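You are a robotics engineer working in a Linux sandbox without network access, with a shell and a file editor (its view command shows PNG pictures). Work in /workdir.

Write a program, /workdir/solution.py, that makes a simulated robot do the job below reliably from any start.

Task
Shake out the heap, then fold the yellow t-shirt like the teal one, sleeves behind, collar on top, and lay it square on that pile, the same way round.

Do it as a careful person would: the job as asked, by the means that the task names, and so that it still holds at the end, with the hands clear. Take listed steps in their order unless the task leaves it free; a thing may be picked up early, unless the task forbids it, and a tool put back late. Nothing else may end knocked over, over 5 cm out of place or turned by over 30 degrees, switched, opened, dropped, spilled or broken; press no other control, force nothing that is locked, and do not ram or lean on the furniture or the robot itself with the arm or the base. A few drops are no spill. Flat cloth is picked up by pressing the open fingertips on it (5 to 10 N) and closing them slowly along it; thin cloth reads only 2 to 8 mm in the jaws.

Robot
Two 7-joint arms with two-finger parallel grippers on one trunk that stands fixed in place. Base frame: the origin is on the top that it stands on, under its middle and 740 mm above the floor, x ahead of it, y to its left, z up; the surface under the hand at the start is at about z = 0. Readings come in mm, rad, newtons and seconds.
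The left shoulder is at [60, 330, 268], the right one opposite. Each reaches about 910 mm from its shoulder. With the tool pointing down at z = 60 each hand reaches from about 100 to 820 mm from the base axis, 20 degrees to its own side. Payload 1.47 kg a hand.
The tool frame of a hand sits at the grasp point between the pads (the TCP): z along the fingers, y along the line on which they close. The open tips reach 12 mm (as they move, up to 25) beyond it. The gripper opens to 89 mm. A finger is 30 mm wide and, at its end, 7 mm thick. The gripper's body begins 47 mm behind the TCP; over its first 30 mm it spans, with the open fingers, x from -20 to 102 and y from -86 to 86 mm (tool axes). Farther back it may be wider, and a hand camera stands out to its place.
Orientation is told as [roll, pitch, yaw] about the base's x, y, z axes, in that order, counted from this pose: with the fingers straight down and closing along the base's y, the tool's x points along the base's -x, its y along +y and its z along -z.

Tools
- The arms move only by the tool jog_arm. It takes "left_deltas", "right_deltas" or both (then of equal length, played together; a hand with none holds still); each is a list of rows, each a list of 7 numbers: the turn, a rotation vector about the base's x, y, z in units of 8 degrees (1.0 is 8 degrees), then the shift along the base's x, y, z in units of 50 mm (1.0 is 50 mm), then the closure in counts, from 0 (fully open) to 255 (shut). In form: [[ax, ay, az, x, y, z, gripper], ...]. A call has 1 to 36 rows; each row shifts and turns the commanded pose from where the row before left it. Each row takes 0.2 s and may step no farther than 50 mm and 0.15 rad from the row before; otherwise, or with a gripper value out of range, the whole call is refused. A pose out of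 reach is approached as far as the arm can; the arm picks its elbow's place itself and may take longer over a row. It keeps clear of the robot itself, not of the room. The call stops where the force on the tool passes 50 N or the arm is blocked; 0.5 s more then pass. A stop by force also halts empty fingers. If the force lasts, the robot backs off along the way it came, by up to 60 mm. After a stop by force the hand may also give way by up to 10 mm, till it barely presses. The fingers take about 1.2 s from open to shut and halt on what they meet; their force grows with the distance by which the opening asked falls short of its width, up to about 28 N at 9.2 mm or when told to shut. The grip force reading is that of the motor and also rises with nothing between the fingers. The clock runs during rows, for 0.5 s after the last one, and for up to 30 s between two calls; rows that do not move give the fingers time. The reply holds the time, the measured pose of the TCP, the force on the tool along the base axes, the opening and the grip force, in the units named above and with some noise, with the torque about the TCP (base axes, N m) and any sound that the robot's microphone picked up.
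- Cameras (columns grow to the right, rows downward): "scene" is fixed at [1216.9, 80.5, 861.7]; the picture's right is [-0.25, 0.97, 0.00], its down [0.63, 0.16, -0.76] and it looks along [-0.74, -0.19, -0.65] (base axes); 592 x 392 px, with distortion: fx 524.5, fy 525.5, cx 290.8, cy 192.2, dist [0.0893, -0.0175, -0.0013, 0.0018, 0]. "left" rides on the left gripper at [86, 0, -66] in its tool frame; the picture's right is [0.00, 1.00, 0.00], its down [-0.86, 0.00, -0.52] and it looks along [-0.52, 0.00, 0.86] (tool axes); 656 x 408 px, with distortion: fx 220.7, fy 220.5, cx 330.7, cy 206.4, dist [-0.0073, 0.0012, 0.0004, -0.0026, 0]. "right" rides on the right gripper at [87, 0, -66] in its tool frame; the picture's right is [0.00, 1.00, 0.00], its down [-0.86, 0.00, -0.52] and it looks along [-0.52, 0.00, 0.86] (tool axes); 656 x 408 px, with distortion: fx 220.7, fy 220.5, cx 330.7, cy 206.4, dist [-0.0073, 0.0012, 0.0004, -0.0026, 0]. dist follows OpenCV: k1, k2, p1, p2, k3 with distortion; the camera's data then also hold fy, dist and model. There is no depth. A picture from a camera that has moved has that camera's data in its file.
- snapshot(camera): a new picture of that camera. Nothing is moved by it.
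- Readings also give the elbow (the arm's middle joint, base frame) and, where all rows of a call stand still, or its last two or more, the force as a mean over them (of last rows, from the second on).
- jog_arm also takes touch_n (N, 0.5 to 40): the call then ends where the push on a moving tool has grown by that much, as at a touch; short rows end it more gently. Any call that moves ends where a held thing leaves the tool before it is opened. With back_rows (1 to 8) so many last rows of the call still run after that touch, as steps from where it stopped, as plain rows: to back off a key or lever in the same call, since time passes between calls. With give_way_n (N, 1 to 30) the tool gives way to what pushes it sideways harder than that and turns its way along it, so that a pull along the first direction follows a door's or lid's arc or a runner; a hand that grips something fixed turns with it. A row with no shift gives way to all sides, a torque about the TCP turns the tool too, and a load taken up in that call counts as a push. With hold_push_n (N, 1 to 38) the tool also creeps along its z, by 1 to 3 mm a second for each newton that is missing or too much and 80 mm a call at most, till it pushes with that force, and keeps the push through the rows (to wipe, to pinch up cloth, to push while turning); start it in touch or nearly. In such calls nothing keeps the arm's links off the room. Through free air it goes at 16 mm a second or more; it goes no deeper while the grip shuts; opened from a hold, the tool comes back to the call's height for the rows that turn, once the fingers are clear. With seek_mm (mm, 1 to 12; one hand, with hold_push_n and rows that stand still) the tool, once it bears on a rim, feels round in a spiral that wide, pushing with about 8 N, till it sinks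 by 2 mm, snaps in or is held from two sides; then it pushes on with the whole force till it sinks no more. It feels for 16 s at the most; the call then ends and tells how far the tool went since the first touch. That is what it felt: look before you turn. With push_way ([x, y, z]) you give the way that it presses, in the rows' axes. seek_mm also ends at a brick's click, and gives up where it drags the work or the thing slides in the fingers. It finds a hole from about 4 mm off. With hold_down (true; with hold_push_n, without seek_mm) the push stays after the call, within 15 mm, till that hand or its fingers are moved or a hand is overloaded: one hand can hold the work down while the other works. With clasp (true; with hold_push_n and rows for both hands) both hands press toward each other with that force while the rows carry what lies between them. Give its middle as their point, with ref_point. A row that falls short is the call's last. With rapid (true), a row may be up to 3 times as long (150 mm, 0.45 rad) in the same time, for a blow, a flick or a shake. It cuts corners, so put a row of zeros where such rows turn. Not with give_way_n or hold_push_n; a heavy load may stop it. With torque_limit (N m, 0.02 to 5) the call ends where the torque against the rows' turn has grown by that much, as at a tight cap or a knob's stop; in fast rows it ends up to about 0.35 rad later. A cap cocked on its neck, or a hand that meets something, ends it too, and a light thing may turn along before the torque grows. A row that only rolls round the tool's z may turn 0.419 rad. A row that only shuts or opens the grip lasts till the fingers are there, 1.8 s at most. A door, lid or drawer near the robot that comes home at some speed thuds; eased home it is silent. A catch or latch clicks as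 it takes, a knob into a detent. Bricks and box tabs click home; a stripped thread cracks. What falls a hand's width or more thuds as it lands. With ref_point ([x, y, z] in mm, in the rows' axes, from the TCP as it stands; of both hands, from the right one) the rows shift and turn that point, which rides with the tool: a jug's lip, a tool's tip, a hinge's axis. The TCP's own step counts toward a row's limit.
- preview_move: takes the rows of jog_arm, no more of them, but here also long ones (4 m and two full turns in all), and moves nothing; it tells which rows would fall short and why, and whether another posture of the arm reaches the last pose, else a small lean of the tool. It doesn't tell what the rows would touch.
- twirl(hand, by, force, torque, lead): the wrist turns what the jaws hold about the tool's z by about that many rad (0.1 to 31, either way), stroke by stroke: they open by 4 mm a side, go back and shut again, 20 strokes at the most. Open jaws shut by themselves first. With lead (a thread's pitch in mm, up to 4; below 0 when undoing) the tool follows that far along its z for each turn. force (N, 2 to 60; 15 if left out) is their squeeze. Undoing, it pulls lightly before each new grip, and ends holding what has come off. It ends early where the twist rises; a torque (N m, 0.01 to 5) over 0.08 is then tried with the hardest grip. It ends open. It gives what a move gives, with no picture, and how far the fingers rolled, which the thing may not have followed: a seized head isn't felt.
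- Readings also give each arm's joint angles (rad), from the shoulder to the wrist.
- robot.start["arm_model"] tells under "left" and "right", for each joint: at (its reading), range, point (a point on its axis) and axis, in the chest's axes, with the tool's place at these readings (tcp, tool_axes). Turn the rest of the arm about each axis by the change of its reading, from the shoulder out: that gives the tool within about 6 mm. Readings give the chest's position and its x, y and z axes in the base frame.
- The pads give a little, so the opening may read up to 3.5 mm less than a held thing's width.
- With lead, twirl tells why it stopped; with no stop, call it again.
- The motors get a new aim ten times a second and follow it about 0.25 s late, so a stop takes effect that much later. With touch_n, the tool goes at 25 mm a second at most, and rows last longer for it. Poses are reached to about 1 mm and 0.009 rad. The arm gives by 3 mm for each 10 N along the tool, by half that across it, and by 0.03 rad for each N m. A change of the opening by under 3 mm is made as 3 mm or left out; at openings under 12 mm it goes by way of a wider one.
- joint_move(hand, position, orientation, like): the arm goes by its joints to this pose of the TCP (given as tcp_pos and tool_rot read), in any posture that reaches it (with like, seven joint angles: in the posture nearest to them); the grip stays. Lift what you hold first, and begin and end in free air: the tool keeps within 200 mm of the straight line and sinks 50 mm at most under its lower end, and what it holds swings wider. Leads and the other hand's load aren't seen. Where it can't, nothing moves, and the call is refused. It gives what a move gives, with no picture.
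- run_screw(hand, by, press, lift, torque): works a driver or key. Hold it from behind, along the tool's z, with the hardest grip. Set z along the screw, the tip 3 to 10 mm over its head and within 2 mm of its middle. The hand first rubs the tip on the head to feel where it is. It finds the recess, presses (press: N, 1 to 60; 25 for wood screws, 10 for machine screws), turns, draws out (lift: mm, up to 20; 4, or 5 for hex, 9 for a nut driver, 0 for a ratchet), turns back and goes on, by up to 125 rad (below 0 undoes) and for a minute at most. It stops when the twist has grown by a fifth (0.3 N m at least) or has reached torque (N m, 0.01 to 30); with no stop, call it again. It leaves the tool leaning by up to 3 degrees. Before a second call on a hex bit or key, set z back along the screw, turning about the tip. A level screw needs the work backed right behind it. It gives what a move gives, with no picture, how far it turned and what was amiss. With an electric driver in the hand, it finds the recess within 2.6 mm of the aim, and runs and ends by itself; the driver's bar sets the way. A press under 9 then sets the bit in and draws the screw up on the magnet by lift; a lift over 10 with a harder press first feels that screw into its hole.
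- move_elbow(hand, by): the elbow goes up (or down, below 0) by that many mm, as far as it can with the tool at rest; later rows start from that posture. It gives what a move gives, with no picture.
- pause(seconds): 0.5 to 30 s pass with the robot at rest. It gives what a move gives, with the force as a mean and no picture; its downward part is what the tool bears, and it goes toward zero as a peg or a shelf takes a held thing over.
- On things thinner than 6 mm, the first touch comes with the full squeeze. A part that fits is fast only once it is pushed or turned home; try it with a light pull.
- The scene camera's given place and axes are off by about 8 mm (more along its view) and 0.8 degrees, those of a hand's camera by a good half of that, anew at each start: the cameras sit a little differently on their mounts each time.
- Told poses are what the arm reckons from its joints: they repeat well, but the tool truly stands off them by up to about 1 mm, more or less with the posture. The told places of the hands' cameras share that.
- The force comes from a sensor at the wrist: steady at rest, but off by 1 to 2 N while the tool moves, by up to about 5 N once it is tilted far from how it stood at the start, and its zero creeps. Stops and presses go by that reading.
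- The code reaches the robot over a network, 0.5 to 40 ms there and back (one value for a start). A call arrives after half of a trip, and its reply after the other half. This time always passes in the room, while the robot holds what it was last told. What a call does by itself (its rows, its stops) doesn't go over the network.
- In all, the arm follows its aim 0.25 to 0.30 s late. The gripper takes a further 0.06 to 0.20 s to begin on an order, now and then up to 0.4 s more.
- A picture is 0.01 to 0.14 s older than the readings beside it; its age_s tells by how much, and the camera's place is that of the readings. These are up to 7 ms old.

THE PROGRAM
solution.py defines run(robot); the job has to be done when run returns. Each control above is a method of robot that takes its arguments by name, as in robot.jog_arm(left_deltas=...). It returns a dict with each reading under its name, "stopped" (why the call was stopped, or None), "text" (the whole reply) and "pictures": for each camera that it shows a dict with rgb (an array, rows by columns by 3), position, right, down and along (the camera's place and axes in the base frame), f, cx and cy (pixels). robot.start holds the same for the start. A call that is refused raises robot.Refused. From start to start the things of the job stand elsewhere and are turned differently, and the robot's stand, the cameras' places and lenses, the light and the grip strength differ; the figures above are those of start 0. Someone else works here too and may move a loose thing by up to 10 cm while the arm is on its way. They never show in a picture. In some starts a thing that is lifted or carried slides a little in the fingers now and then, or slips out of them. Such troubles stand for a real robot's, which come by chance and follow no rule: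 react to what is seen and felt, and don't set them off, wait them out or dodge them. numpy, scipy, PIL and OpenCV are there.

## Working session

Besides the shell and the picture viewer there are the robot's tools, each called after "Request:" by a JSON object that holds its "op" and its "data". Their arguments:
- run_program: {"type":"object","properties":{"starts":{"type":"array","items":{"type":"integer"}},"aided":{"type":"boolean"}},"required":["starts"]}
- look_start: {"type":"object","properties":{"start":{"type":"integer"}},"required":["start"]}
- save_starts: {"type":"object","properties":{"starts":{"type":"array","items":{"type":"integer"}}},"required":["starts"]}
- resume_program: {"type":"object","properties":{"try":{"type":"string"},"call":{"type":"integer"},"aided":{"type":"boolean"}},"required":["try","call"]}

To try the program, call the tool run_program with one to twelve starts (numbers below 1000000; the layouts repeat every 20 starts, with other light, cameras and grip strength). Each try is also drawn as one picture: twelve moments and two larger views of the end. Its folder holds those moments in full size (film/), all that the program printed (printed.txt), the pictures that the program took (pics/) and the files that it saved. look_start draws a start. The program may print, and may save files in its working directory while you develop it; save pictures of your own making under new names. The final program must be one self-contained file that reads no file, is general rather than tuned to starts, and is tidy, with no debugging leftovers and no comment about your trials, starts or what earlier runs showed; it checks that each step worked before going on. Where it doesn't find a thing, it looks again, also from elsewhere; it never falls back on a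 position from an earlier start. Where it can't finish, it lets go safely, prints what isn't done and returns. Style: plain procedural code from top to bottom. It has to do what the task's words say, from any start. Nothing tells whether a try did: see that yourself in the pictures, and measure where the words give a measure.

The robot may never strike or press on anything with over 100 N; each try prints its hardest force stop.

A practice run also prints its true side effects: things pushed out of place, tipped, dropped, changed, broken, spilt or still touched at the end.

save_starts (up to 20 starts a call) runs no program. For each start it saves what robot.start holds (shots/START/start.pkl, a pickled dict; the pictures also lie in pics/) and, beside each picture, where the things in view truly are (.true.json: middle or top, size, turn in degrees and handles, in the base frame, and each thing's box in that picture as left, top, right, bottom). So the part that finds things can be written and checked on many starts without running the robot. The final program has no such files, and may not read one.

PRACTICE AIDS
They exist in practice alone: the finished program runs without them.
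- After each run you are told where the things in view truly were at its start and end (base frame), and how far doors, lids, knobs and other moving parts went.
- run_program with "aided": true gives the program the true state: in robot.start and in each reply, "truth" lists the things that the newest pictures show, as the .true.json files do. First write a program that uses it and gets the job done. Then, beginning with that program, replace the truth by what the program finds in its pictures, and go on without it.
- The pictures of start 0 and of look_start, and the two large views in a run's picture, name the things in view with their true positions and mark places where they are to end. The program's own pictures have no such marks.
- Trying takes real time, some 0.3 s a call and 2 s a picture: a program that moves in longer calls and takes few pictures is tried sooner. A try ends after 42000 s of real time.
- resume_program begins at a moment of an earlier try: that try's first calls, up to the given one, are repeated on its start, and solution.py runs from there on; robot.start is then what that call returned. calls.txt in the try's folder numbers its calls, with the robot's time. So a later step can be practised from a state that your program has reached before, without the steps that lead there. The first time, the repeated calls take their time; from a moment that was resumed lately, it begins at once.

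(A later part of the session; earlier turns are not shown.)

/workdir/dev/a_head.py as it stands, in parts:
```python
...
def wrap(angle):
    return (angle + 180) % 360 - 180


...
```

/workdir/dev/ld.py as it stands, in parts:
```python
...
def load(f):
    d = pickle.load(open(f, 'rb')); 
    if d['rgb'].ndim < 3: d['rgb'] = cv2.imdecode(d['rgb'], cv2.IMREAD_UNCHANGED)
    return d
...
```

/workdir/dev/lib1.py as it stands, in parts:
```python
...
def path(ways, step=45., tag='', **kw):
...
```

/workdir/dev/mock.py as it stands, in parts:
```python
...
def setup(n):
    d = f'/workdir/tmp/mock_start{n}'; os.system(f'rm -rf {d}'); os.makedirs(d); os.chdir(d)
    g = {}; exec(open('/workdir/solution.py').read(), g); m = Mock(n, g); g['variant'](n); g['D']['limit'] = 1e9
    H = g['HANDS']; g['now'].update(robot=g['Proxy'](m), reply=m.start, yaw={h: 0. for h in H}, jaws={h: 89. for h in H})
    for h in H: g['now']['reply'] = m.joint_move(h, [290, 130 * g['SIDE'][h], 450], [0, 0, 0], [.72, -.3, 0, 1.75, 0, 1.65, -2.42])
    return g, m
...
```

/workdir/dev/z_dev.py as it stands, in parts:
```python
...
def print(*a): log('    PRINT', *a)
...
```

```bash
cd /workdir; cat dev/c_motion.py
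```

```text
# ---------------------------------------------------------------- the arms
# A pose is (x, y, z of the shut fingertips, yaw, lean toward x, lean toward y).
# A way gives a pose for one hand or for both.

def rotation(pose):
    return Rotation.from_rotvec(np.radians([pose[5], -pose[4], 0])) * Rotation.from_rotvec([0, 0, np.radians(pose[3])])


def pointing(lean):
    tilt = np.radians(np.linalg.norm(lean))
    return np.r_[unit(lean) * np.sin(tilt), -np.cos(tilt)]


def pose_of(hand):
    turn = Rotation.from_euler("xyz", now["reply"][hand + "_tool_rot"])
    fingers = turn.apply([0, 0, -1])
    lean = unit(fingers[:2]) * np.degrees(np.arctan2(np.linalg.norm(fingers[:2]), -fingers[2]))
    yaw = np.degrees((rotation([0, 0, 0, 0, *lean]).inv() * turn).as_rotvec()[2])
    yaw = now["yaw"][hand] + wrap(yaw - now["yaw"][hand])
    return np.r_[now["reply"][hand + "_tcp_pos"] + FINGER * fingers, yaw, lean]


def wrist_at(hand, tip, lean):
    fingers, outward = pointing(lean), np.r_[tip[:2] - SHOULDER[hand][:2], 0]
    return tip - WRIST_BACK * fingers - WRIST_ASIDE * unit(outward - (outward @ fingers) * fingers)


def pose(hand, xy, z, yaw=None, lean=(0, 0)):
    """A pose that leans as asked, or as little otherwise as the arm's reach allows."""
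    tip = np.r_[xy, z]
    outward = unit(tip[:2] - SHOULDER[hand][:2])

    def strain(extra):
        span = np.linalg.norm(wrist_at(hand, tip, lean + extra * outward) - SHOULDER[hand])
        return max(span - LONGEST, SHORTEST - span, 0) + 0.1 * abs(extra)

    return np.r_[tip, now["yaw"][hand] if yaw is None else yaw, lean + min(range(-40, 66), key=strain) * outward]


def shifted(hand, shift):
    return pose_of(hand) + np.r_[shift, 0, 0, 0]


def wrist_margin(hand, pose):
    """How far the last joint is from the nearer end of its range."""
    turned = SIDE[hand] * (pose[3] - angle_of(pose[:2] - SHOULDER[hand][:2]))
    return min(turned, 360 - turned)


def arm_balls(hand, pose):
    """Balls (x, y, z, radius) that enclose a hand and its arm, with the elbow up."""
    balls = HAND_BALLS.copy()
    balls[:, :3] = rotation(pose).apply(balls[:, :3]) + pose[:3]
    wrist, shoulder = wrist_at(hand, pose[:3], pose[4:]), SHOULDER[hand]
    line, span = unit(wrist - shoulder), np.linalg.norm(wrist - shoulder)
    along = (span ** 2 + UPPER_ARM ** 2 - FOREARM ** 2) / (2 * span)
    elbow = shoulder + along * line + np.sqrt(max(UPPER_ARM ** 2 - along ** 2, 0)) * unit((0, 0, 1) - line[2] * line)
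    forearm = unit(elbow - wrist)
    knee = elbow + FOREARM_ASIDE * unit(elbow - shoulder - ((elbow - shoulder) @ forearm) * forearm)
    links = np.vstack([np.linspace(wrist, knee, 8), np.linspace(elbow, shoulder, 6)])
    return np.vstack([balls, np.c_[links, np.full(len(links), 50)]])


def clearance(ways):
    """The least gap between the two arms along some ways."""
    current = {hand: ways[0][hand] if hand in ways[0] else pose_of(hand) for hand in HANDS}
    least = np.inf
    for way in ways:
        goal = {**current, **way}
        for part in np.linspace(0, 1, 9):
            a, b = (arm_balls(hand, current[hand] + part * (goal[hand] - current[hand])) for hand in HANDS)
            least = min(least, (np.linalg.norm(a[:, None, :3] - b[:, :3], axis=2) - a[:, None, 3] - b[:, 3]).min())
        current = goal
    return least


def with_yaws(ways):
    """The same ways with each hand turned by the half turns that suit the wrists and keep the arms apart."""
    choices = []
    for halves in itertools.product(range(-3, 4), repeat=len(ways[0])):
        extra = {hand: np.array([0, 0, 0, 180 * n, 0, 0]) for hand, n in zip(ways[0], halves)}
        turned = [{hand: way[hand] + extra[hand] for hand in way} for way in ways]
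        margin = min(wrist_margin(hand, way[hand]) for way in turned for hand in way)
        if margin >= 14:
            gap = clearance(turned)
            if gap > 5:
                choices.append((min(gap, 35) + min(margin, 35) - sum(abs(p[3]) for p in turned[0].values()) / 100,
                                turned))
    if not choices:
        raise Trouble("the hands have no room there")
    return max(choices, key=lambda choice: choice[0])[1]


def holds(hand):
    return now["jaws"][hand] == SHUT and now["reply"][hand + "_width"] > 1.0


def go(ways, jaws=None, step=45, **options):
    """Moves along some ways. jaws is one opening, or a list with one for each way."""
    hands = [hand for hand in HANDS if any(hand in way for way in ways)]
    carrying = [hand for hand in hands if holds(hand) and jaws is None]
    current = {hand: pose_of(hand) for hand in hands}
    rows, yaws = {hand: [] for hand in hands}, {hand: [] for hand in hands}
    for way, opening in zip(ways, jaws if isinstance(jaws, list) else [jaws] * len(ways)):
        goal = {**current, **way}
        count = int(np.ceil(max(max(np.linalg.norm(goal[hand][:3] - current[hand][:3]) / step,
                                    np.linalg.norm(goal[hand][3:] - current[hand][3:]) / (20 if step > 50 else 7.5),
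                                    0.5) for hand in hands)))
        for hand in hands:
            if opening is not None:
                now["jaws"][hand] = opening
            poses = np.linspace(current[hand], goal[hand], count + 1)
            for a, b in zip(poses, poses[1:]):
                turn = np.degrees((rotation(b) * rotation(a).inv()).as_rotvec())
                shift = b[:3] - a[:3] - FINGER * (pointing(b[4:]) - pointing(a[4:]))
                rows[hand].append([*(turn / 8).tolist(), *(shift / 50).tolist(),
                                   round(255 * (1 - now["jaws"][hand] / OPEN))])
                yaws[hand].append(b[3])
        current = goal
    if step > 50:
        options["rapid"] = True
    for first in range(0, len(rows[hands[0]]), 36):
        now["reply"] = now["robot"].jog_arm(**{hand + "_deltas": rows[hand][first:first + 36] for hand in hands},
                                            **options)
        for hand in hands:
            now["yaw"][hand] = yaws[hand][first:first + 36][-1]
            read_yaw(hand)
        if not all(holds(hand) for hand in carrying):
            raise Trouble("the cloth slipped out of the fingers")
        if now["reply"]["stopped"]:
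            if "touch_n" in options:
                return
            raise Trouble(now["reply"]["stopped"])
    if "hold_push_n" not in options and any(np.linalg.norm(pose_of(hand) - current[hand]) > 20 for hand in hands):
        raise Trouble("a hand fell short of its aim")


def read_yaw(hand):
    """Counts the yaw's whole turns from the last joint, which stands at 0 in the middle of the range."""
    here = pose_of(hand)
    guess = angle_of(here[:2] - SHOULDER[hand][:2]) + SIDE[hand] * (
        180 + np.degrees(now["reply"][hand + "_joint angles"][6]))
    now["yaw"][hand] = guess + wrap(here[3] - guess)


def travel(way, jaws=None):
    """Takes empty hands to a way: together, or one after the other if they would come near."""
    start = {hand: pose_of(hand) for hand in HANDS}
    orders = [[way]] + [[{hand: way[hand]}, way] for hand in way if len(way) == 2]
    gaps = [min(clearance([start] + order), 60) - 8 * len(order) for order in orders]
    go(orders[int(np.argmax(gaps))], jaws, step=100)


def picture(hand):
    return now["robot"].snapshot(camera=hand)["pictures"][hand]


def lookout(hand):
    return pose(hand, (290, 130 * SIDE[hand]), 426, 0)


def parked(hand):
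    return pose(hand, (290, 330 * SIDE[hand]), 330, 60 * SIDE[hand])


def straighten_arms():
    """Puts each arm at its lookout with the elbow up, from where all of the table is in reach."""
    for hand in ("right", "left", "right"):
        if np.abs(np.subtract(now["reply"][hand + "_joint angles"], LOOKOUT_JOINTS)).max() > 0.45:
            try:
                now["reply"] = now["robot"].joint_move(hand=hand, position=[290, 130 * SIDE[hand], 450],
                                                       orientation=[0, 0, 0], like=LOOKOUT_JOINTS)
            except now["robot"].Refused:
                continue
            read_yaw(hand)


def survey():
    try:
        travel({hand: lookout(hand) for hand in HANDS}, OPEN)
    except Trouble:
        pass
    straighten_arms()
    return [picture(hand) for hand in HANDS]


def pinch(way, view, opening, steady=None):
    """Pinches up the cloth at a way on the table, after a close look that it still lies there.

    steady gives for each hand the direction of the finger that stays put while the other sweeps up to it.
    """
    sweep = {hand: np.r_[steady[hand] if steady else (0, 0), 0, 0, 0, 0] / 2 for hand in way}
    way = {hand: way[hand] - opening * sweep[hand] for hand in way}
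    travel({hand: way[hand] + (0, 0, 55, 0, 0, 0) for hand in way}, opening)
    for hand in way:
        way[hand][:2] += drift(view, see_shirt([picture(hand)], view["z"]), way[hand][:2]) / 2
    go([way], step=35)
    widths = [opening] * 4 + list(np.arange(opening - 9, 9, -9)) + [5, 5, SHUT]
    go([{hand: pose_of(hand) + (opening - width) * sweep[hand] for hand in way} for width in widths], widths,
       hold_push_n=6)
    if not all(holds(hand) for hand in way):
        raise Trouble("the fingers closed on nothing")
    for hand in way:
        if now["reply"][hand + "_grip_force"] < 12:
            go([{hand: pose_of(hand)}] * 2, [now["reply"][hand + "_width"], SHUT])


def release(away, opening=36, stroke=0, press=False):
    """Opens the fingers so that only the one on the side away moves, strokes on that way and lifts the hands."""
    widths = list(np.linspace(0, opening, 4)[1:])
    go([{hand: shifted(hand, (*(away[hand] * width / 2), 0)) for hand in away} for width in widths], widths,
       **({"hold_push_n": 2} if press else {}))
    ends = {hand: shifted(hand, (*(away[hand] * stroke), 3)) for hand in away}
    go([ends, {hand: pose(hand, ends[hand][:2], ends[hand][2] + 70) for hand in away}])


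def shake(hands):
    up, down = ({hand: shifted(hand, (0, 0, z)) for hand in hands} for z in (0, -90))
    go([down, down, up, up] * 2, step=140)
```

```bash
cd /workdir; cat dev/d_task.py
```

```text
# ---------------------------------------------------------------- shaking out

def look(z=5.0):
    """A view of the whole shirt; if it isn't in sight, the hands look again from farther out."""
    cams = survey()
    view = see_shirt(cams, z)
    if area(view["mask"]) < 8000:
        travel({hand: pose(hand, (430, 300 * SIDE[hand]), 425, 30 * SIDE[hand]) for hand in HANDS})
        view = see_shirt(cams + [picture(hand) for hand in HANDS], z)
    if area(view["mask"]) < 8000:
        raise Trouble("the yellow shirt is not in sight")
    return view


def free_lane(view):
    """The y at which the spread shirt keeps clearest of the other things."""
    taken = ndimage.binary_dilation(view["others"], iterations=12)
    return min(range(-80, 121, 5),
               key=lambda y: area(taken & drawn(to_table((COLLAR_X + LENGTH, y, 180), OUTLINE))) + 10 * abs(y - 10))


def drag_out(hand):
    """Lifts the shirt in one hand, shakes it and lays it out lengthwise. Gives the end that was held."""
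    side = SIDE[hand]
    end = np.array([280, 170 * side])
    travel({OTHER[hand]: parked(OTHER[hand])}, OPEN)
    go([{hand: pose(hand, pose_of(hand)[:2], max(pose_of(hand)[2], 170))},
        {hand: pose(hand, (590, -110 * side), 470, 60 * side)}], step=70)
    shake([hand])
    go([{hand: pose(hand, end, 30)}])
    release({hand: np.zeros(2)})
    return end


def lift_heap():
    """Takes the top of the heap in the nearer hand and drags the shirt out."""
    view = look(40.0)
    for _ in range(3):
        spot = MAP[view["mask"]][np.argmax(ndimage.distance_transform_edt(view["mask"])[view["mask"]])]
        hand = "left" if spot[1] > -60 else "right"
        travel({hand: pose(hand, spot, 170, 20 * SIDE[hand]), OTHER[hand]: parked(OTHER[hand])}, 45)
        view = see_shirt([picture(hand)], 40.0)
        if view["mask"][np.linalg.norm(MAP - spot, axis=2) < 25].all():
            break
        if area(view["mask"]) < 8000:
            view = look(40.0)
    for z in (48, 22):
        go([{hand: pose(hand, spot, z)}], 45)
        go([{hand: pose_of(hand)}], SHUT)
        if holds(hand):
            return drag_out(hand)
    pinch({hand: pose(hand, spot, 8, 20 * SIDE[hand])}, look(), 50)
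    return drag_out(hand)


def pair(middle, z, across, gap):
    """Both hands on a line. across points from the right hand to the left; they close at right angles to it."""
    return {hand: pose(hand, middle + SIDE[hand] * gap / 2 * toward(across), z, across) for hand in HANDS}


def plan_spread(spots, start, end):
    """The ways from two spots (left hand first) up to the start (x, y, z) of a lay and down to its end, or None."""
    height, start, end = start[2], np.array(start[:2], float), np.array(end, float)
    across, gap = 90 + wrap(angle_of(spots[0] - spots[1]) - 90), np.linalg.norm(spots[0] - spots[1])
    middle, goal = (spots[0] + spots[1]) / 2, 90 if start[1] == end[1] else 0
    if abs(across - 90) > 112 or gap < 215:
        return None
    held_gap = np.clip(gap, 245, 420)
    lift = [pair(middle + part * (start - middle), 110 + np.sqrt(part) * (height - 110),
                 across + part * (goal - across), gap + min(4 * part, 1) * (held_gap - gap))
            for part in np.linspace(0, 1, 5)]
    try:
        return with_yaws([pair(middle, 8, across, gap)] + lift + [pair(end, 10, goal, held_gap)])
    except Trouble:
        return None


def hang_up(ways, slack):
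    """Lifts the held shirt along a plan, stretches it by up to slack on each side and shakes it.

    Gives the places at which the hands are to lay it down, and the direction in which they go there.
    """
    top, end = ways[-2], ways[-1]
    go(ways[1:-1])
    outward = {hand: unit(top[hand][:2] - top[OTHER[hand]][:2]) for hand in HANDS}
    go([{hand: pose(hand, top[hand][:2] + slack * outward[hand], top[hand][2]) for hand in HANDS}],
       step=5, touch_n=2.4)
    wider = {hand: ((pose_of(hand) - top[hand])[:2] @ outward[hand] - 5) * outward[hand] for hand in HANDS}
    go([{hand: pose(hand, top[hand][:2] + wider[hand], top[hand][2]) for hand in HANDS}])
    shake(HANDS)
    return {hand: end[hand][:2] + wider[hand] for hand in HANDS}, unit(end["left"][:2] - top["left"][:2])


def spread(view, ways, slack, landing=((90, 60), (0, 14)), stroke=10):
    """Takes the shirt up along a plan and lays it down again. Gives where the hands let go."""
    pinch(ways[0], view, 45)
    ends, onward = hang_up(ways, slack)
    go([{hand: pose(hand, ends[hand] - back * onward, z) for hand in HANDS} for back, z in landing], step=40)
    release({hand: onward for hand in HANDS}, 38, stroke)
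    return list(ends.values())


def spread_by_next_tip(view, ends, proven):
    """Spreads the shirt from the tip that sticks out farthest and one of the ends last held.

    Gives the ends now held, the new tip first. Only the first proven ends are known to be corners.
    """
    mask, lane = view["mask"], free_lane(view)
    points = MAP[mask]
    line, length = unit(ends[-1] - ends[0]), np.linalg.norm(ends[-1] - ends[0])
    along = np.clip((points - ends[0]) @ line, 0, length)
    score = np.linalg.norm(points - ends[0] - along[:, None] * line, axis=1) + 0.2 * abs(along - length / 2)
    tip = inside(mask, points[score > score.max() - 3].mean(0), 24)
    kept = []
    for end in ends:
        nearest = points[np.argmin(np.linalg.norm(points - end, axis=1))]
        kept.append(inside(mask, extreme(mask, end - points.mean(0), nearest, 70), 24))
    for other in sorted(kept[:proven], key=lambda spot: np.linalg.norm(spot - tip)) + kept[proven:]:
        for order in ((1, -1) if tip[1] > other[1] else (-1, 1)):
            ways = plan_spread([tip, other][::order], (680, lane, 410), (280, lane))
            if ways:
                return spread(view, ways, 150)[::order]
    hand = "left" if tip[1] > 0 else "right"
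    travel({OTHER[hand]: parked(OTHER[hand])})
    pinch(with_yaws([{hand: pose(hand, tip, 8, angle_of(tip - points.mean(0)) + 90)}])[0], view, 45)
    return [drag_out(hand)]


def spread_by_hem(view, frame):
    """Spreads the shirt from its hem, face up and with the collar to the robot.

    If the hands would have to cross for that, it is laid sideways, from where they can change places.
    """
    mask, lane = view["mask"], free_lane(view)
    corners = [extreme(mask, (-1, side) @ axes(frame), to_table(frame, (0, side * HALF_WIDTH)), 130)
               for side in ((-1, 1) if face_up(view) else (1, -1))]
    spots = [inside(mask, corner, 28) for corner in corners]
    ways = (plan_spread(spots, (235, lane, 435), (680, lane))
            or plan_spread(spots[::-1], (395, -280, 435), (395, 160)))
    return ways and spread(view, ways, 45)


def spread_by_shoulders(view, frame):
    """Smooths the shirt, which lies face up, by laying it anew from its shoulders, with the collar to the robot."""
    lane, u = free_lane(view), top_edge(128) - 14
    ways = plan_spread([to_table(frame, (u, side * 128)) for side in (-1, 1)], (700, lane, 425),
                       (COLLAR_X + LENGTH - u, lane))
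    return ways and spread(view, ways, 40, ((120, 90), (14, 55), (12, 12), (0, 10)), 0)


def face_up(view):
    return area(view["print"]) > 300


def shake_out():
    """Gets the shirt to lie open and face up, with its collar to the robot. Gives that view and its frame."""
    ends, proven, by_hem, smoothed = [], 0, 0, 0
    for _ in range(16):
        view = look()
        frame, fit = fit_outline(view["mask"], OUTLINE)
        by_shoulders, miss = fit_shoulders(view["mask"], frame)
        placed = face_up(view) and abs(wrap(frame[2] - 180)) < 12 and abs(frame[0] - LENGTH - COLLAR_X) < 50
        if placed and smoothed and fit > 0.86 - 0.06 * smoothed:
            return view, frame
        try:
            laid = None
            if fit > 0.7 and face_up(view) and miss < 6.5 + 4 * by_hem:
                laid = spread_by_shoulders(view, by_shoulders)
                smoothed += bool(laid)
            if fit > 0.7 and not laid:
                laid = spread_by_hem(view, frame)
                by_hem += bool(laid)
            if laid:
                ends, proven = laid, 2
            elif ends:
                ends = spread_by_next_tip(view, ends, max(proven, 1))
                proven = min(proven + 1, len(ends))
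            else:
                ends, proven = [lift_heap()], 0
        except Trouble as trouble:
            print("Trying again:", trouble)
            ends = let_go() or ends
            proven = min(proven, len(ends))
    raise Trouble("the shirt does not lie open")


# ---------------------------------------------------------------- folding

def tuck_side(view, frame, side, crease):
    """Pinches up a crease along v = side * crease and lays it down again with the side and its sleeve under it."""
    uv = to_frame(frame, MAP[view["mask"]]) * (1, side)
    hem = uv[abs(uv[:, 1] - crease) < 22, 0].min() + 21
    shoulder = uv[abs(uv[:, 1] - crease - 20) < 4, 0].max() - 17
    along, inward = axes(frame) * [[1], [-side]]
    far_hand = "left" if inward[1] < 0 else "right"
    spots = {far_hand: to_table(frame, (hem, side * (crease - 22))),
             OTHER[far_hand]: to_table(frame, (shoulder, side * (crease - 22)))}
    apart = {far_hand: -along, OTHER[far_hand]: along}
    ways = with_yaws([{hand: pose(hand, spots[hand] + shift * inward + stretch * apart[hand], z, frame[2])
                       for hand in HANDS}
                      for shift, z, stretch in VAR["arc"]])
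    pinch(ways[0], view, 45, {hand: inward for hand in HANDS})
    go(ways[1:-2], step=35)
    go(ways[-2:], step=30)
    release({hand: -inward for hand in HANDS}, 36, 15)


def fold_sides(view, frame, width):
    """Tucks both sides under, so that a strip of the given width is left. Gives its view and its frame."""
    frame = along_edge(view["mask"], frame, 0, 0, np.arange(30, 221, 10))
    tuck_side(view, frame, -1, width / 2)
    view = look()
    frame = along_edge(view["mask"], frame, -1, -width / 2, np.arange(50, 371, 20))
    tuck_side(view, frame, 1, width / 2)
    view = look(10.0)
    return view, along_edge(view["mask"], frame, 0, 0, np.arange(50, 371, 20))


# ---------------------------------------------------------------- stacking

def find_pile():
    """The teal shirt, from a look straight at it; it is sought from the lookouts first."""
    pile = see_pile(survey())
    if pile is None:
        raise Trouble("the teal shirt is not in sight")
    spot = pile["frame"][:2] - (40, 0)
    travel({"right": pose("right", spot, 300, -30)})
    return see_pile([picture("right")]) or pile


def stack(view, frame, pile):
    """Lifts the strip by its middle, which folds it in half, and lays it on the pile with the collar on top.

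    Where the left hand can't reach far enough, it lets go early and the right hand draws the shirt into place.
    """
    length, goal = pile["length"] + 16, pile["frame"]
    crease = np.percentile(to_frame(frame, MAP[view["mask"]])[:, 0], 99.8) - length
    half_gap = max(np.ptp(spans(view["mask"], frame, [crease])) / 2 - 21, 66)
    hang, held = length - 22, 20 - length / 2
    turn = wrap(goal[2] - frame[2])

    def both(place, u, z, yaw, shift=(0, 0)):
        return {hand: pose(hand, to_table(place, (u, -SIDE[hand] * half_gap)) + shift, z, yaw) for hand in HANDS}

    pull = unit(to_table(goal, (held, half_gap)) - goal[:2])
    corner = to_table(goal, (held, -half_gap))
    short = next(d for d in range(0, 400, 5) if np.linalg.norm(corner - d * pull - SHOULDER["left"][:2]) < VAR["reach"])
    yaw = frame[2] + 90
    lift = [both(frame, crease + shift, z, yaw) for shift, z in ((0, 10), (25, 80), (80, 165), (135, hang + 30))]
    lay = [both(goal, held + behind, PILE_TOP + z, yaw + turn, -short * pull)
           for behind, z in ((hang + 30, hang + 25), (hang + 30, hang + 5), (45, 42), (0, 18))]
    ways = with_yaws(lift + lay)
    pinch(ways[0], view, 45)
    go(ways[1:4], step=35)
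    go(ways[4:5], step=35)
    go(ways[5:], step=30)
    outward = -toward(goal[2])
    if short > 5:
        release({"left": outward}, 36, 15)
        travel({"left": pose("left", (400, 0), 300)})
        go([{"right": pose("right", pose_of("right")[:2] + short * pull, PILE_TOP + 20)}], step=20)
    release({hand: outward for hand in HANDS if holds(hand)}, 36, 15)
    find_pile_done(pile)


def find_pile_done(pile):
    survey()
    travel({"right": pose("right", pile["frame"][:2] - (40, 0), 300, -30)}, OPEN)
    see_shirt([picture("right")], 60.0)


def let_go():
    """Lays out on the table whatever is still held and opens both hands. Gives the end that was held, if any."""
    holding = [hand for hand in HANDS if holds(hand)]
    for keeper in holding[:1] + [None]:
        try:
            release({hand: np.zeros(2) for hand in HANDS if hand != keeper})
            return [drag_out(keeper)] if keeper else []
        except Trouble:
            continue
    return []


def run(robot):
    now.update(robot=robot, reply=robot.start, yaw={hand: 0.0 for hand in HANDS}, jaws={hand: OPEN for hand in HANDS})
    straighten_arms()
    for _ in range(3):
        try:
            view, frame = shake_out()
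            pile = find_pile()
            stack(*fold_sides(view, frame, pile["width"] + 10), pile)
            return
        except Trouble as trouble:
            print("Starting over:", trouble)
            let_go()
    print("Not done: the yellow shirt does not lie folded on the pile.")
```

```bash
cd /workdir; cat dev/b_vision.py; cat dev/y_var.py; cat dev/z_dev.py; cat dev/mock.py; cat dev/build.sh
```

```text
# ---------------------------------------------------------------- seeing

def project(cam, points):
    d = np.asarray(points, float) - cam["position"]
    depth = np.maximum(d @ cam["along"], 1e-3)
    x, y = d @ cam["right"] / depth, d @ cam["down"] / depth
    k1, k2, p1, p2, k3 = cam["dist"]
    r2 = np.minimum(x * x + y * y, 9.0)
    k = 1 + r2 * (k1 + r2 * (k2 + r2 * k3))
    u = x * k + 2 * p1 * x * y + p2 * (r2 + 2 * x * x)
    v = y * k + p1 * (r2 + 2 * y * y) + 2 * p2 * x * y
    return np.stack([cam["f"] * u + cam["cx"], cam["fy"] * v + cam["cy"]], -1)


def top_view(cams, z):
    """The pictures drawn on the map for things at height z, and where the map is seen at all."""
    points = np.dstack([MAP, np.full_like(MAP_X, z)])
    total, weights = np.zeros(points.shape, np.float32), np.zeros(MAP_X.shape, np.float32)
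    for cam in cams:
        rgb = np.asarray(cam["rgb"]).astype(np.float32)
        soft = cv2.blur(rgb, (5, 5))
        fingers = (soft.max(2) < 85) & (np.ptp(soft, axis=2) < 0.2 * soft.max(2) + 4)
        fingers[:int(cam["cy"])] = False
        clear = ~ndimage.binary_dilation(ndimage.binary_opening(fingers, iterations=2), iterations=5)
        uv = project(cam, points).astype(np.float32)
        weight = cv2.remap(clear.astype(np.float32), uv[..., 0], uv[..., 1], cv2.INTER_NEAREST)
        weight *= (300 / np.linalg.norm(points - cam["position"], axis=2)) ** 12
        total += weight[..., None] * cv2.remap(rgb, uv[..., 0], uv[..., 1], cv2.INTER_LINEAR,
                                               borderMode=cv2.BORDER_REPLICATE)
        weights += weight
    return total / np.maximum(weights, 1e-20)[..., None], weights > 0


def largest(mask):
    labels, count = ndimage.label(mask)
    return labels == 1 + np.argmax(np.bincount(labels.ravel())[1:]) if count else mask


def area(mask):
    return mask.sum() * CELL ** 2


def see_shirt(cams, z=5.0):
    """The yellow shirt's outline on the map, and its white print."""
    rgb, seen = top_view(cams, z)
    r, g, b = np.moveaxis(cv2.GaussianBlur(rgb, (0, 0), 0.6) + 1, 2, 0)
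    warm = seen & (g / r > 0.62) & (g / r < 1.0) & (g > 25)
    wood = warm & (b / g > 0.62)
    wood_blue = np.median((b / g)[wood]) if wood.sum() > 500 else 0.75
    yellow = ndimage.binary_opening(warm & (b / g < 0.74 * wood_blue), iterations=2)
    mask = ndimage.binary_fill_holes(largest(yellow))
    wood_cool = np.median((b / r)[wood]) if wood.sum() > 500 else 0.65
    white = mask & (b / r > 1.2 * wood_cool) & (g > 0.9 * np.median(g[yellow])) if mask.any() else mask
    others = ndimage.binary_opening(seen & (b > 1.3 * r), iterations=3)
    return {"mask": mask, "pieces": mask | yellow, "print": white, "others": others, "seen": seen, "z": z,
            "cams": cams}


def drift(view, close, spot):
    """How far the cloth round a spot lies, in a close view, from where an earlier view shows it."""
    window = close["seen"] & view["seen"] & (np.linalg.norm(MAP - spot, axis=2) < 80)
    rows, columns = np.nonzero(window)
    before = np.pad(view["mask"], 12)

    def mismatch(shift):
        return np.mean(before[rows + 12 - shift[0], columns + 12 - shift[1]] != close["pieces"][window])

    if len(rows) < 500:
        return np.zeros(2)
    best = min(itertools.product(range(-12, 13), repeat=2), key=lambda s: mismatch(s) + 0.003 * np.hypot(*s))
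    if mismatch(best) > 0.15:
        raise Trouble("the cloth is not where it was")
    return CELL * np.array(best)


def drawn(polygon):
    """A polygon on the table as a mask on the map."""
    cells = (polygon - MAP[0, 0])[:, ::-1] / CELL
    return cv2.fillPoly(np.zeros(MAP_X.shape, np.uint8), [np.round(cells * 16).astype(np.int32)], 1, shift=4) > 0


def overlap(a, b):
    return (a & b).sum() / max((a | b).sum(), 1)


def fit_outline(mask, outline, angles=range(0, 360, 10)):
    """The frame in which an outline best covers a mask, and their overlap (0 to 1)."""
    middle = MAP[mask].mean(0)
    own = drawn(outline + (200, 0))
    own_middle, both = MAP[own].mean(0) - (200, 0), own.sum() + mask.sum()

    def misfit(frame):
        shared = (mask & drawn(to_table(frame, outline))).sum()
        return -shared / (both - shared)

    guesses = sorted((np.r_[middle - own_middle @ axes((0, 0, a)), a] for a in angles), key=misfit)
    seeds = [guesses[0]] + [g for g in guesses if abs(wrap(g[2] - guesses[0][2])) > 60][:1]
    fits = [optimize.minimize(misfit, seed, method="Nelder-Mead",
                              options={"initial_simplex": seed + SIMPLEX,
                                       "xatol": 0.5, "fatol": 2e-4}) for seed in seeds]
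    best = min(fits, key=lambda fit: fit.fun)
    return best.x, -best.fun


def top_edge(v):
    """The u of the flat shirt's top edge, along its shoulders and its collar."""
    return np.interp(np.abs(v), HALF_OUTLINE[:2:-1, 1], HALF_OUTLINE[:2:-1, 0])


def fit_shoulders(mask, frame):
    """The frame, near a given one, that suits the shoulders and the collar, and by how many mm they miss it."""
    depth = CELL * (ndimage.distance_transform_edt(mask) - ndimage.distance_transform_edt(~mask))
    v = np.arange(-155, 156, 5)
    edge = np.c_[top_edge(v) - LENGTH, v]

    def miss(neck):
        gaps = ndimage.map_coordinates(depth, ((to_table(neck, edge) - MAP[0, 0]) / CELL).T, order=1, cval=-50)
        return np.sqrt(np.mean(gaps ** 2))

    guess = np.r_[to_table(frame, (LENGTH, 0)), frame[2]]
    neck = optimize.minimize(lambda n: miss(n) + 0.03 * np.linalg.norm((n - guess) * (1, 1, 2)), guess,
                             method="Nelder-Mead", options={"initial_simplex": guess + SIMPLEX, "xatol": 0.2}).x
    return np.r_[to_table(neck, (-LENGTH, 0)), neck[2]], miss(neck)


def extreme(mask, direction, near, radius):
    """The point of a mask, within a radius of a place, that lies farthest in a direction."""
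    points = MAP[mask]
    points = points[np.linalg.norm(points - near, axis=1) < radius]
    if len(points) < 20:
        raise Trouble("the cloth is not where it was")
    reach = points @ unit(direction)
    return points[reach > reach.max() - 3].mean(0)


def inside(mask, tip, depth):
    """The place that lies some way into the cloth from one of its tips."""
    points = MAP[mask]
    return tip + depth * unit(points[np.linalg.norm(points - tip, axis=1) < 55].mean(0) - tip)


def spans(mask, frame, stations):
    """The least and the greatest v of a mask at some values of u."""
    uv = to_frame(frame, MAP[mask])
    cuts = [uv[abs(uv[:, 0] - u) < 5, 1] for u in stations]
    return np.array([(cut.min(), cut.max()) if len(cut) else (0, 0) for cut in cuts])


def along_edge(mask, frame, side, v, stations):
    """The frame, near a given one, in which a mask's edge (side -1 or 1) or its middle (0) runs along at v."""
    edge = spans(mask, frame, stations) @ ((1 - side) / 2, (1 + side) / 2)
    slope, offset = stats.theilslopes(edge, stations, method="joint")[:2]
    return np.r_[to_table(frame, (0, offset - v)), frame[2] + np.degrees(slope)]


def see_pile(cams, z=40.0):
    """The teal shirt's frame (middle, direction of the collar), its length and its width."""
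    rgb, seen = top_view(cams, z)
    r, g, b = np.moveaxis(cv2.GaussianBlur(rgb, (0, 0), 0.6) + 1, 2, 0)
    teal = largest(ndimage.binary_opening(seen & (r < 0.68 * g) & (b < 1.22 * g) & (b > 0.7 * g), iterations=2))
    mask = ndimage.binary_fill_holes(teal)
    if area(mask) < 25000:
        return None
    return bundle_frame(mask, mask & ~teal)


def bundle_frame(mask, star):
    """Frame, length and width of a folded shirt; its print lies toward the fold, away from the collar."""
    points = MAP[mask]
    _, size, turn = cv2.minAreaRect(points.astype(np.float32))
    turn += 0 if size[0] > size[1] else 90
    if star.any() and (MAP[largest(star)].mean(0) - points.mean(0)) @ toward(turn) > 0:
        turn += 180
    frame = np.r_[points.mean(0), wrap(turn)]
    stations = np.arange(-70, 71, 10)
    frame[2] += np.degrees(np.polyfit(stations, spans(mask, frame, stations).mean(1), 1)[0])
    uv = to_frame(frame, points)
    low, high = np.percentile(uv, [0.3, 99.7], axis=0)
    frame[:2] = to_table(frame, (low + high) / 2)
    return {"frame": frame, "length": high[0] - low[0] + 2 * CELL, "width": high[1] - low[1] + CELL, "mask": mask}


def variant(n):
    D['limit'] = 345
    VAR.update(reach=850, arc=((0, 8, 0), (10, 58, 2), (47, 112, 2), (105, 146, 2), (154, 155, 2), (30, 30, 2), (-6, 12, 2)))
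def resumed():
    view = look(); frame = fit_outline(view['mask'], OUTLINE)[0]
    pile = find_pile()
    stack(*fold_sides(view, frame, pile["width"] + 10), pile)


# ================================================================ development hooks
import os, re, pickle, time, sys, traceback
D = {'calls': 0, 'n': 0, 't0': time.time(), 'truth': None, 'limit': 1e9}
def log(*a):
    with open('log.txt', 'a') as f: f.write(' '.join(map(str, a)) + '\n')
def start_no(): return int(re.search(r'start(\d+)', os.getcwd()).group(1))
class TimeUp(Exception): pass
def _chain():
    f = sys._getframe(); names = []
    while f:
        n = f.f_code.co_name
        if n in _NAMES and n not in ('go', 'run', 'picture'): names.append(n)
        f = f.f_back
    return '.'.join(names[::-1][-3:])
def _keep_truth(r):
    for t in r.get('truth') or []:
        if 'yellow' in t['name']: D['truth'] = t
def _short(v):
    if isinstance(v, np.ndarray): return np.round(v, 1).tolist() if v.size < 30 else '#'
    if isinstance(v, dict): return {k: _short(x) for k, x in v.items() if k not in ('cams', 'mask', 'print', 'seen', 'others', 'pieces')}
    if isinstance(v, (list, tuple)): return [_short(x) for x in v]
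    if isinstance(v, (float, np.floating)): return round(float(v), 3)
    return v
class Proxy:
    def __init__(s, robot): s.robot = robot; s.start = robot.start; s.Refused = robot.Refused
    def __getattr__(s, name):
        def call(**kw):
            if now['reply'] and now['reply']['time_s'] > D['limit']: raise TimeUp()
            r = getattr(s.robot, name)(**kw); D['calls'] += 1; _keep_truth(r); tag = _chain()
            if name == 'snapshot':
                c = kw['camera']; p = r['pictures'][c]; D['n'] += 1
                m = {k: (np.array(p[k]) if k in ('position', 'right', 'down', 'along', 'dist') else p[k]) for k in p}
                m['rgb'] = cv2.imencode('.png', np.array(p['rgb']))[1]; m['truth'] = r.get('truth'); m['tag'] = tag; m['call'] = D['calls']; m['t'] = now['reply']['time_s']
                pickle.dump(m, open(f"s{D['n']:03d}_{tag.split('.')[-1]}_{c}.pkl", 'wb'))
                t = D['truth']
                log(f"#{D['calls']} [{tag}] PIC s{D['n']:03d} {c}" + (f"\n    T {np.array(t['own_corners']).astype(int).tolist()} neck {t['neck']} open {t['lies_open']} top {t['top_z']}" if t and 'own_corners' in t else ''))
                return r
            out = f"#{D['calls']} [{tag}] t={r['time_s']:.1f} real={time.time()-D['t0']:.0f} stop={(r['stopped'] or 'None')[:60]}"
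            for h in HANDS:
                out += f"\n    {h[0]} {r[h+'_tcp_pos']} {np.degrees(r[h+'_tool_rot']).round(0)} F{r[h+'_contact_force']} w={r[h+'_width']} g={r[h+'_grip_force']} q={r[h+'_joint angles']}"
            for l in r['text'].split('\n'):
                if l and not re.match(r'(time_s|left_|right_|chest|truth|left joints allow|right joints allow|stopped in row \d+ \(\w+ hand\): the force on the tool changed)', l): out += '\n    TEXT ' + l
            log(out); return r
        return call
_NAMES = {k for k, v in list(globals().items()) if callable(v) and getattr(v, '__code__', None) is not None and not k.startswith('_')} - {'log', 'start_no'}
def _watch(name, args=False):
    f = globals()[name]
    def g(*a, **k):
        if args: log('    CALL', name, _short([x for x in a if not (isinstance(x, dict) and 'cams' in x)]))
        try: r = f(*a, **k)
        except Trouble as e: log('    TROUBLE in', name, e); raise
        if not args: log('    RET', name, _short(r))
        return r
    globals()[name] = g
for _n in ('fit_outline', 'fit_shoulders', 'drift', 'free_lane', 'face_up', 'see_pile', 'along_edge'): _watch(_n)
for _n in ('spread_by_shoulders', 'tuck_side', 'lift_heap', 'drag_out', 'stack', 'let_go', 'spread_by_hem', 'spread_by_next_tip'): _watch(_n, True)
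_shake = shake
def shake(hands):
    _shake(hands); now['robot'].snapshot(camera='scene')
_go = go
def go(ways, jaws=None, step=45, **k):
    _go(ways, jaws, step, **k)
    if _chain().split('.')[-1] in ('stack', 'tuck_side'):
        for c in ('scene', 'left', 'right'): now['robot'].snapshot(camera=c)
_run = run
def print(*a): log('    PRINT', *a)
def run(robot):
    variant(start_no()); log('VAR', VAR)
    try:
        if robot.start['time_s'] > 5:
            now.update(robot=Proxy(robot), reply=robot.start, yaw={h: 0. for h in HANDS}, jaws={h: OPEN if robot.start[h + '_width'] > 15 else SHUT for h in HANDS})
            for h in HANDS: read_yaw(h)
            D['limit'] = 1e9; resumed()
        else: _run(Proxy(robot))
    except TimeUp: log('    TIME UP')
    except Exception: log(traceback.format_exc()); sys.stdout.write(traceback.format_exc()[-300:])
"""Kinematic stand-in for the robot: catches coding slips and poses out of reach. Cloth states are scripted."""
import sys, os, pickle, numpy as np, cv2, json, copy
sys.path.insert(0, '/workdir/dev')
from kin import *
class Refused(Exception): pass
class Mock:
    Refused = Refused
    def __init__(s, n, g):
        s.start = pickle.load(open(f'/workdir/shots/{n}/start.pkl', 'rb')); s.g = g
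        s.things = json.load(open(f'/workdir/shots/{n}/pics/000_scene.true.json'))['things']
        s.r = {k: v for k, v in s.start.items() if k != 'pictures'}
        s.q = {h: np.array(s.r[h + '_joint angles']) for h in ('left', 'right')}
        s.shape = []; s.star = None; s.z = 5; s.taut = 270; s.least = 1e9
    def set(s, h, p, R):
        s.r[h + '_tcp_pos'] = p.round(1).tolist(); s.r[h + '_tool_rot'] = R.as_euler('xyz').round(4).tolist(); s.r[h + '_joint angles'] = s.q[h].round(3).tolist()
    def joint_move(s, hand, position, orientation, like):
        s.r = dict(s.r, text='', stopped=None); R = Rot.from_euler('xyz', orientation); p = np.array(position, float)
        s.q[hand] = ik(hand, p, R, like)[0]; s.set(hand, p, R); return s.r
    def jog_arm(s, left_deltas=None, right_deltas=None, rapid=False, **kw):
        r = s.r = dict(s.r, stopped=None); rows = {h: v for h, v in (('left', left_deltas), ('right', right_deltas)) if v}
        n = len(next(iter(rows.values()))); assert all(len(v) == n for v in rows.values()) and 1 <= n <= 36; json.dumps(rows)
        worst = {h: (0, 0) for h in rows}; gap = 1e9
        for i in range(n):
            for h in rows:
                w = np.array(rows[h][i]); k = 3 if rapid else 1
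                assert np.linalg.norm(w[3:6]) <= k + 1e-6 and np.radians(np.linalg.norm(w[:3]) * 8) <= .15 * k + 1e-6 and 0 <= w[6] <= 255, w
                p = np.array(r[h + '_tcp_pos']) + w[3:6] * 50; R = Rot.from_rotvec(np.radians(w[:3] * 8)) * Rot.from_euler('xyz', r[h + '_tool_rot'])
                q = s.q[h].copy(); q[2] *= .8
                s.q[h], e, a = ik(h, p, R, q, 40)
                if e + a * 3 > worst[h][0] + worst[h][1] * 3: worst[h] = (round(e), round(a), p.round(), R.as_euler('xyz', degrees=True).round(), s.q[h].round(2))
                s.set(h, p, R); r[h + '_grip_force'] = 25; r[h + '_width'] = max(4, 89 * (1 - w[6] / 255))
            b = []
            for h in ('left', 'right'):
                P, M, pts, ax = fk(h, s.q[h]); B = s.g['HAND_BALLS'].copy(); B[:, :3] = (B[:, :3] - (0, 0, 24)) @ R0 @ M.T + P
                L = np.vstack([np.linspace(pts[5], pts[5] + ax[4] * ((pts[3] - pts[5]) @ ax[4]), 8), np.linspace(pts[3], pts[1], 6)]); b.append(np.vstack([B, np.c_[L, np.full(14, 50)]]))
            gap = min(gap, (np.linalg.norm(b[0][:, None, :3] - b[1][:, :3], axis=2) - b[0][:, None, 3] - b[1][:, 3]).min())
            if 'touch_n' in kw and len(rows) == 2 and np.linalg.norm(np.subtract(r['left_tcp_pos'], r['right_tcp_pos'])) > s.taut: r['stopped'] = 'touch'; break
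        for h in rows:
            if worst[h][0] > 2 or worst[h][1] > 1: print('  REACH', s.g['_chain'](), h, worst[h])
        if gap < 15: print('  CLOSE', s.g['_chain'](), round(gap), r['left_tcp_pos'], r['right_tcp_pos'])
        r['time_s'] += n * .2 + .5; r['text'] = ''; r['pictures'] = {}
        return r
    def snapshot(s, camera):
        cam = dict(s.start['pictures'][camera])
        if camera != 'scene':
            M = Rot.from_euler('xyz', s.r[camera + '_tool_rot']).as_matrix() @ R0
            cam.update(position=np.array(s.r[camera + '_tcp_pos']) + M @ (86, 0, -66), right=M @ (0, 1, 0), down=M @ (-.856, 0, -.517), along=M @ (-.517, 0, .856))
            im = np.full((408, 656, 3), (200, 175, 135), np.uint8)
            def fill(poly, z, col):
                poly = np.vstack([np.linspace(a, b, 8) for a, b in zip(poly, np.roll(poly, -1, 0))]); P = np.c_[poly, np.full(len(poly), z)]
                P = P[(P - cam['position']) @ cam['along'] > 40]
                if len(P) > 2: cv2.fillPoly(im, [s.g['project'](cam, P).astype(np.int32)], col)
            sq = np.array([(-1, -1), (1, -1), (1, 1), (-1, 1.)])
            fill(sq * (140, 158) + (560, 382), 10, (70, 95, 150))
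            for t in s.things:
                if 'teal' in t['name']:
                    F = np.r_[t['centre'][:2], t['yaw'] + 90]
                    fill(s.g['to_table'](F, sq * (104, 87)), 40, (40, 110, 105)); fill(s.g['to_table'](F, sq * 20 - (25, 0)), 40, (220, 220, 220))
            if len(s.shape): fill(s.shape, s.z, (185, 150, 45))
            if s.star is not None: fill(sq * 20 + s.star, s.z, (225, 225, 220))
            cam['rgb'] = im
        return dict(s.r, pictures={camera: cam})
def setup(n):
    d = f'/workdir/tmp/mock_start{n}'; os.system(f'rm -rf {d}'); os.makedirs(d); os.chdir(d)
    g = {}; exec(open('/workdir/solution.py').read(), g); m = Mock(n, g); g['variant'](n); g['D']['limit'] = 1e9
    H = g['HANDS']; g['now'].update(robot=g['Proxy'](m), reply=m.start, yaw={h: 0. for h in H}, jaws={h: 89. for h in H})
    for h in H: g['now']['reply'] = m.joint_move(h, [290, 130 * g['SIDE'][h], 450], [0, 0, 0], [.72, -.3, 0, 1.75, 0, 1.65, -2.42])
    return g, m
if __name__ == '__main__':
    n = int(sys.argv[1]); g, m = setup(n); globals().update({k: g[k] for k in g if k not in ('Refused', 'm', 'g', 'print')})
    sq = np.array([(-1, -1), (1, -1), (1, 1), (-1, 1.)])
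    def step(name, f):
        t = m.r['time_s']
        try: r = f()
        except Trouble as e: print('  TROUBLE', e); r = None; let_go()
        print(name, round(m.r['time_s'] - t, 1), 's'); return r
    if len(sys.argv) > 2: step = lambda name, f, step=step: step(name, f) if name in ('side', 'stack') else None
    m.shape = sq * 90 + (550, 0); m.z = 40; ends = [step('heap', lift_heap)]; m.z = 5
    m.shape = np.array([(265, 180), (400, 150), (520, -70), (330, 20.)]); m.taut = 420
    ends = step('tip1', lambda: spread_by_next_tip(look(), ends, 1))
    m.shape = np.array([(260, 240), (450, 100), (470, -90), (260, -200.)]); m.taut = 520
    ends = step('tip2', lambda: spread_by_next_tip(look(), ends, 2)); m.taut = 270
    for F, up in (((690, 20, 180), 0), ((630, 20, 180), 1), ((395, 175, 270), 0), ((395, 215, 270), 1), ((420, -160, 90), 0), ((420, -160, 80), 1), ((260, 20, 0), 0), ((260, 20, 0), 1), ((450, 180, -110), 0), ((450, 180, -110), 1)):
        F = np.array(F, float); m.shape = to_table(F, OUTLINE); m.star = to_table(F, (300, 0)) if up else None
        def f():
            v = look(); fn(v, fit_outline(v['mask'], OUTLINE)[0])
        for fn in (spread_by_hem, spread_by_shoulders)[:1 + up]:
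            step(f'{"hem" if fn is spread_by_hem else "shoulders"} {F} {up}', f); len(sys.argv) > 2 or print('    ends', pose_of('left')[:4].round(), pose_of('right')[:4].round())
    F = np.array([655, 15, 182.]); m.star = None; m.shape = to_table(F, OUTLINE); pile = find_pile()
    step('side', lambda: tuck_side(look(), F, -1, 91)); step('side', lambda: tuck_side(look(), F, 1, 91))
    m.shape = to_table(F, sq * (215, 90) + (215, 0)); step('stack', lambda: stack(look(), F, pile))
#!/bin/sh
cd /workdir
if [ "$1" = final ]; then cat dev/a_head.py dev/b_vision.py dev/c_motion.py dev/d_task.py > solution.py
else cat dev/a_head.py dev/b_vision.py dev/c_motion.py dev/d_task.py dev/z_dev.py dev/y_var.py > solution.py; fi
```

View /workdir/start0/pics/000_scene.png

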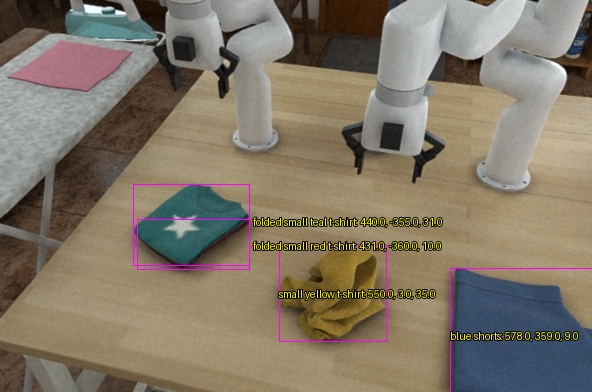

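```bash
cd /workdir; cat > tmp/dbg.py <<'E'
import sys; sys.path.insert(0,'/workdir/dev')
import mock, numpy as np, json
g,m=mock.setup(8); globals().update({k:g[k] for k in g if k not in('m','g','print')})
np.set_printoptions(suppress=True,precision=0,linewidth=200)
for n in range(20):
    th=json.load(open(f'/workdir/shots/{n}/pics/000_scene.true.json'))['things']
    t=[t for t in th if 'teal' in t['name']][0]; r=[t for t in th if 'red' in t['name']]
    goal=np.r_[t['centre'][:2],t['yaw']+90]
    print(n, goal, wrap(goal[2]-180), [ (np.array(x['centre']), round(x['yaw'])) for x in r], [ (x['name'],np.array(x['centre']), round(x['yaw'])) for x in th if 'short' in x['name']])
print(t)
E
python3 tmp/dbg.py; cat dev/kin.py
```

```text
import numpy as np, pickle
from scipy.spatial.transform import Rotation as Rot
_s = pickle.load(open('/workdir/shots/0/start.pkl','rb'))
AM = _s['arm_model']; R0 = np.diag([-1.,1,-1])
def fk(h, q):
    m = AM[h]; R = np.eye(3); t = np.zeros(3); pts=[]; axs=[]
    for i in range(7):
        a = np.array(m['axis'][i]); p = np.array(m['point'][i])
        pts.append(R@p+t); axs.append(R@a)
        Ri = Rot.from_rotvec(a/np.linalg.norm(a)*(q[i]-m['at'][i])).as_matrix()
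        t = t + R@(p-Ri@p); R = R@Ri
    off = np.array([0,0,268.])
    return R@np.array(m['tcp'])+t+off, R@np.array(m['tool_axes']).T, np.array(pts)+off, np.array(axs)
def ik(h, p, R, q0=None, it=150):
    m = AM[h]; rg = np.array(m['range']); q = np.array(m['at'] if q0 is None else q0, float)
    T = R.as_matrix()@R0
    for k in range(it):
        P, M, pts, axs = fk(h, q)
        e = np.r_[(p-P)/300, Rot.from_matrix(T@M.T).as_rotvec()]
        if np.linalg.norm(e) < 1e-3: break
        J = np.vstack([np.cross(axs, P-pts).T/300, axs.T])
        e = e*min(1, .3/np.linalg.norm(e))
        w = np.ones(7)
        for _ in range(3):
            dq = w*(J.T@np.linalg.solve((J*w)@J.T+1e-3*np.eye(6), e))
            bad = ((q+dq < rg[:,0]+.03)|(q+dq > rg[:,1]-.03)) & (w>0)
            if not bad.any(): break
            w[bad]=0
        q = np.clip(q+dq, rg[:,0]+.03, rg[:,1]-.03)
    P, M, pts, axs = fk(h, q)
    return q, np.linalg.norm(P-p), np.degrees(Rot.from_matrix(T@M.T).magnitude())
def E(roll=0, pitch=0, yaw=0): return Rot.from_euler('xyz', [roll, pitch, yaw], degrees=True)Traceback (most recent call last):
  File "/workdir/tmp/dbg.py", line 9, in <module>
    print(n, goal, wrap(goal[2]-180), [ (np.array(x['centre']), round(x['yaw'])) for x in r], [ (x['name'],np.array(x['centre']), round(x['yaw'])) for x in th if 'short' in x['name']])
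                                                                                                                                        ~^^^^^^^
KeyError: 'yaw'
```

```bash
cd /workdir; python3 -c "
import json
for t in json.load(open('shots/8/pics/000_scene.true.json'))['things']: print(t)
"; sed -i "s/round(x\['yaw'\])/round(x.get('yaw',0))/g" tmp/dbg.py; python3 tmp/dbg.py
```

```text
{'name': 'small yellow t-shirt', 'centre': [553.0, -1.0, 32.0], 'corners': [[651.0, -45.0, 2.0], [482.0, 99.0, 4.0], [452.0, 50.0, 4.0], [601.0, -118.0, 8.0]], 'top_z': 111.0, 'own_corners': [[474.0, -6.0, 1.0], [546.0, 3.0, 1.0], [602.0, -99.0, 1.0], [498.0, 76.0, 1.0]], 'lies_open': 0.21, 'neck': [637.0, -23.0, 5.0], 'box': [177, 305, 341, 394]}
{'name': 'folded small teal t-shirt', 'centre': [549.0, -434.0, 31.0], 'size': [189.0, 229.0, 21.0], 'yaw': 113.0, 'tilt': 0, 'foot_top_z': [21.0, 42.0], 'box': [83, 137, 222, 228]}
{'name': 'folded small red t-shirt', 'centre': [542.0, -442.0, 10.0], 'size': [189.0, 229.0, 21.0], 'yaw': 110.0, 'tilt': 0, 'foot_top_z': [-2.0, 22.0], 'box': [91, 176, 222, 233]}
0 [ 440. -355.  158.] -22.0 [(array([ 431., -360.,   10.]), 65)] [('blue shorts', array([578., 359.,   9.]), 0)]
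1 [ 450. -332.  196.] 16.0 [(array([ 440., -344.,   10.]), 103)] [('blue shorts', array([578., 359.,   9.]), 0)]
2 [ 487. -392.  172.] -8.0 [(array([ 477., -388.,   10.]), 80)] []
3 [ 636. -430.  169.] -11.0 [(array([ 626., -428.,   10.]), 77)] [('blue shorts', array([578., 359.,   9.]), 0)]
4 [ 575. -336.  189.] 9.0 [(array([ 564., -348.,   10.]), 97)] []
5 [ 467. -437.  169.] -11.0 [(array([ 457., -435.,   10.]), 77)] []
6 [ 540. -458.  175.] -5.0 [(array([ 530., -456.,   10.]), 82)] [('blue shorts', array([578., 359.,   9.]), 0)]
7 [ 612. -438.  187.] 7.0 [(array([ 600., -447.,   10.]), 94)] []
8 [ 549. -434.  203.] 23.0 [(array([ 542., -442.,   10.]), 110)] []
9 [ 514. -408.  153.] -27.0 [(array([ 505., -412.,   10.]), 61)] [('blue shorts', array([578., 359.,   9.]), 0)]
10 [ 526. -364.  212.] 32.0 [(array([ 521., -369.,   10.]), 119)] []
11 [ 485. -363.  175.] -5.0 [(array([ 475., -361.,   10.]), 82)] [('blue shorts', array([578., 359.,   9.]), 0)]
12 [ 523. -356.  176.] -4.0 [(array([ 513., -355.,   10.]), 84)] []
13 [ 446. -455.  169.] -11.0 [(array([ 436., -453.,   10.]), 76)] [('blue shorts', array([578., 359.,   9.]), 0)]
14 [ 462. -425.  208.] 28.0 [(array([ 456., -430.,   10.]), 115)] [('blue shorts', array([578., 359.,   9.]), 0)]
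15 [ 582. -399.  203.] 23.0 [(array([ 574., -407.,   10.]), 110)] []
16 [ 564. -454.  170.] -10.0 [(array([ 554., -451.,   10.]), 77)] []
17 [ 605. -418.  212.] 32.0 [(array([ 600., -423.,   10.]), 119)] [('blue shorts', array([578., 359.,   9.]), 0)]
18 [ 478. -417.  172.] -8.0 [(array([ 468., -413.,   10.]), 80)] [('blue shorts', array([578., 359.,   9.]), 0)]
19 [ 613. -378.  168.] -12.0 [(array([ 603., -377.,   10.]), 75)] [('blue shorts', array([578., 359.,   9.]), 0)]
{'name': 'folded small teal t-shirt', 'centre': [613.0, -378.0, 31.0], 'size': [189.0, 229.0, 21.0], 'yaw': 78.0, 'tilt': 0, 'foot_top_z': [21.0, 42.0], 'box': [17, 291, 204, 397]}
```

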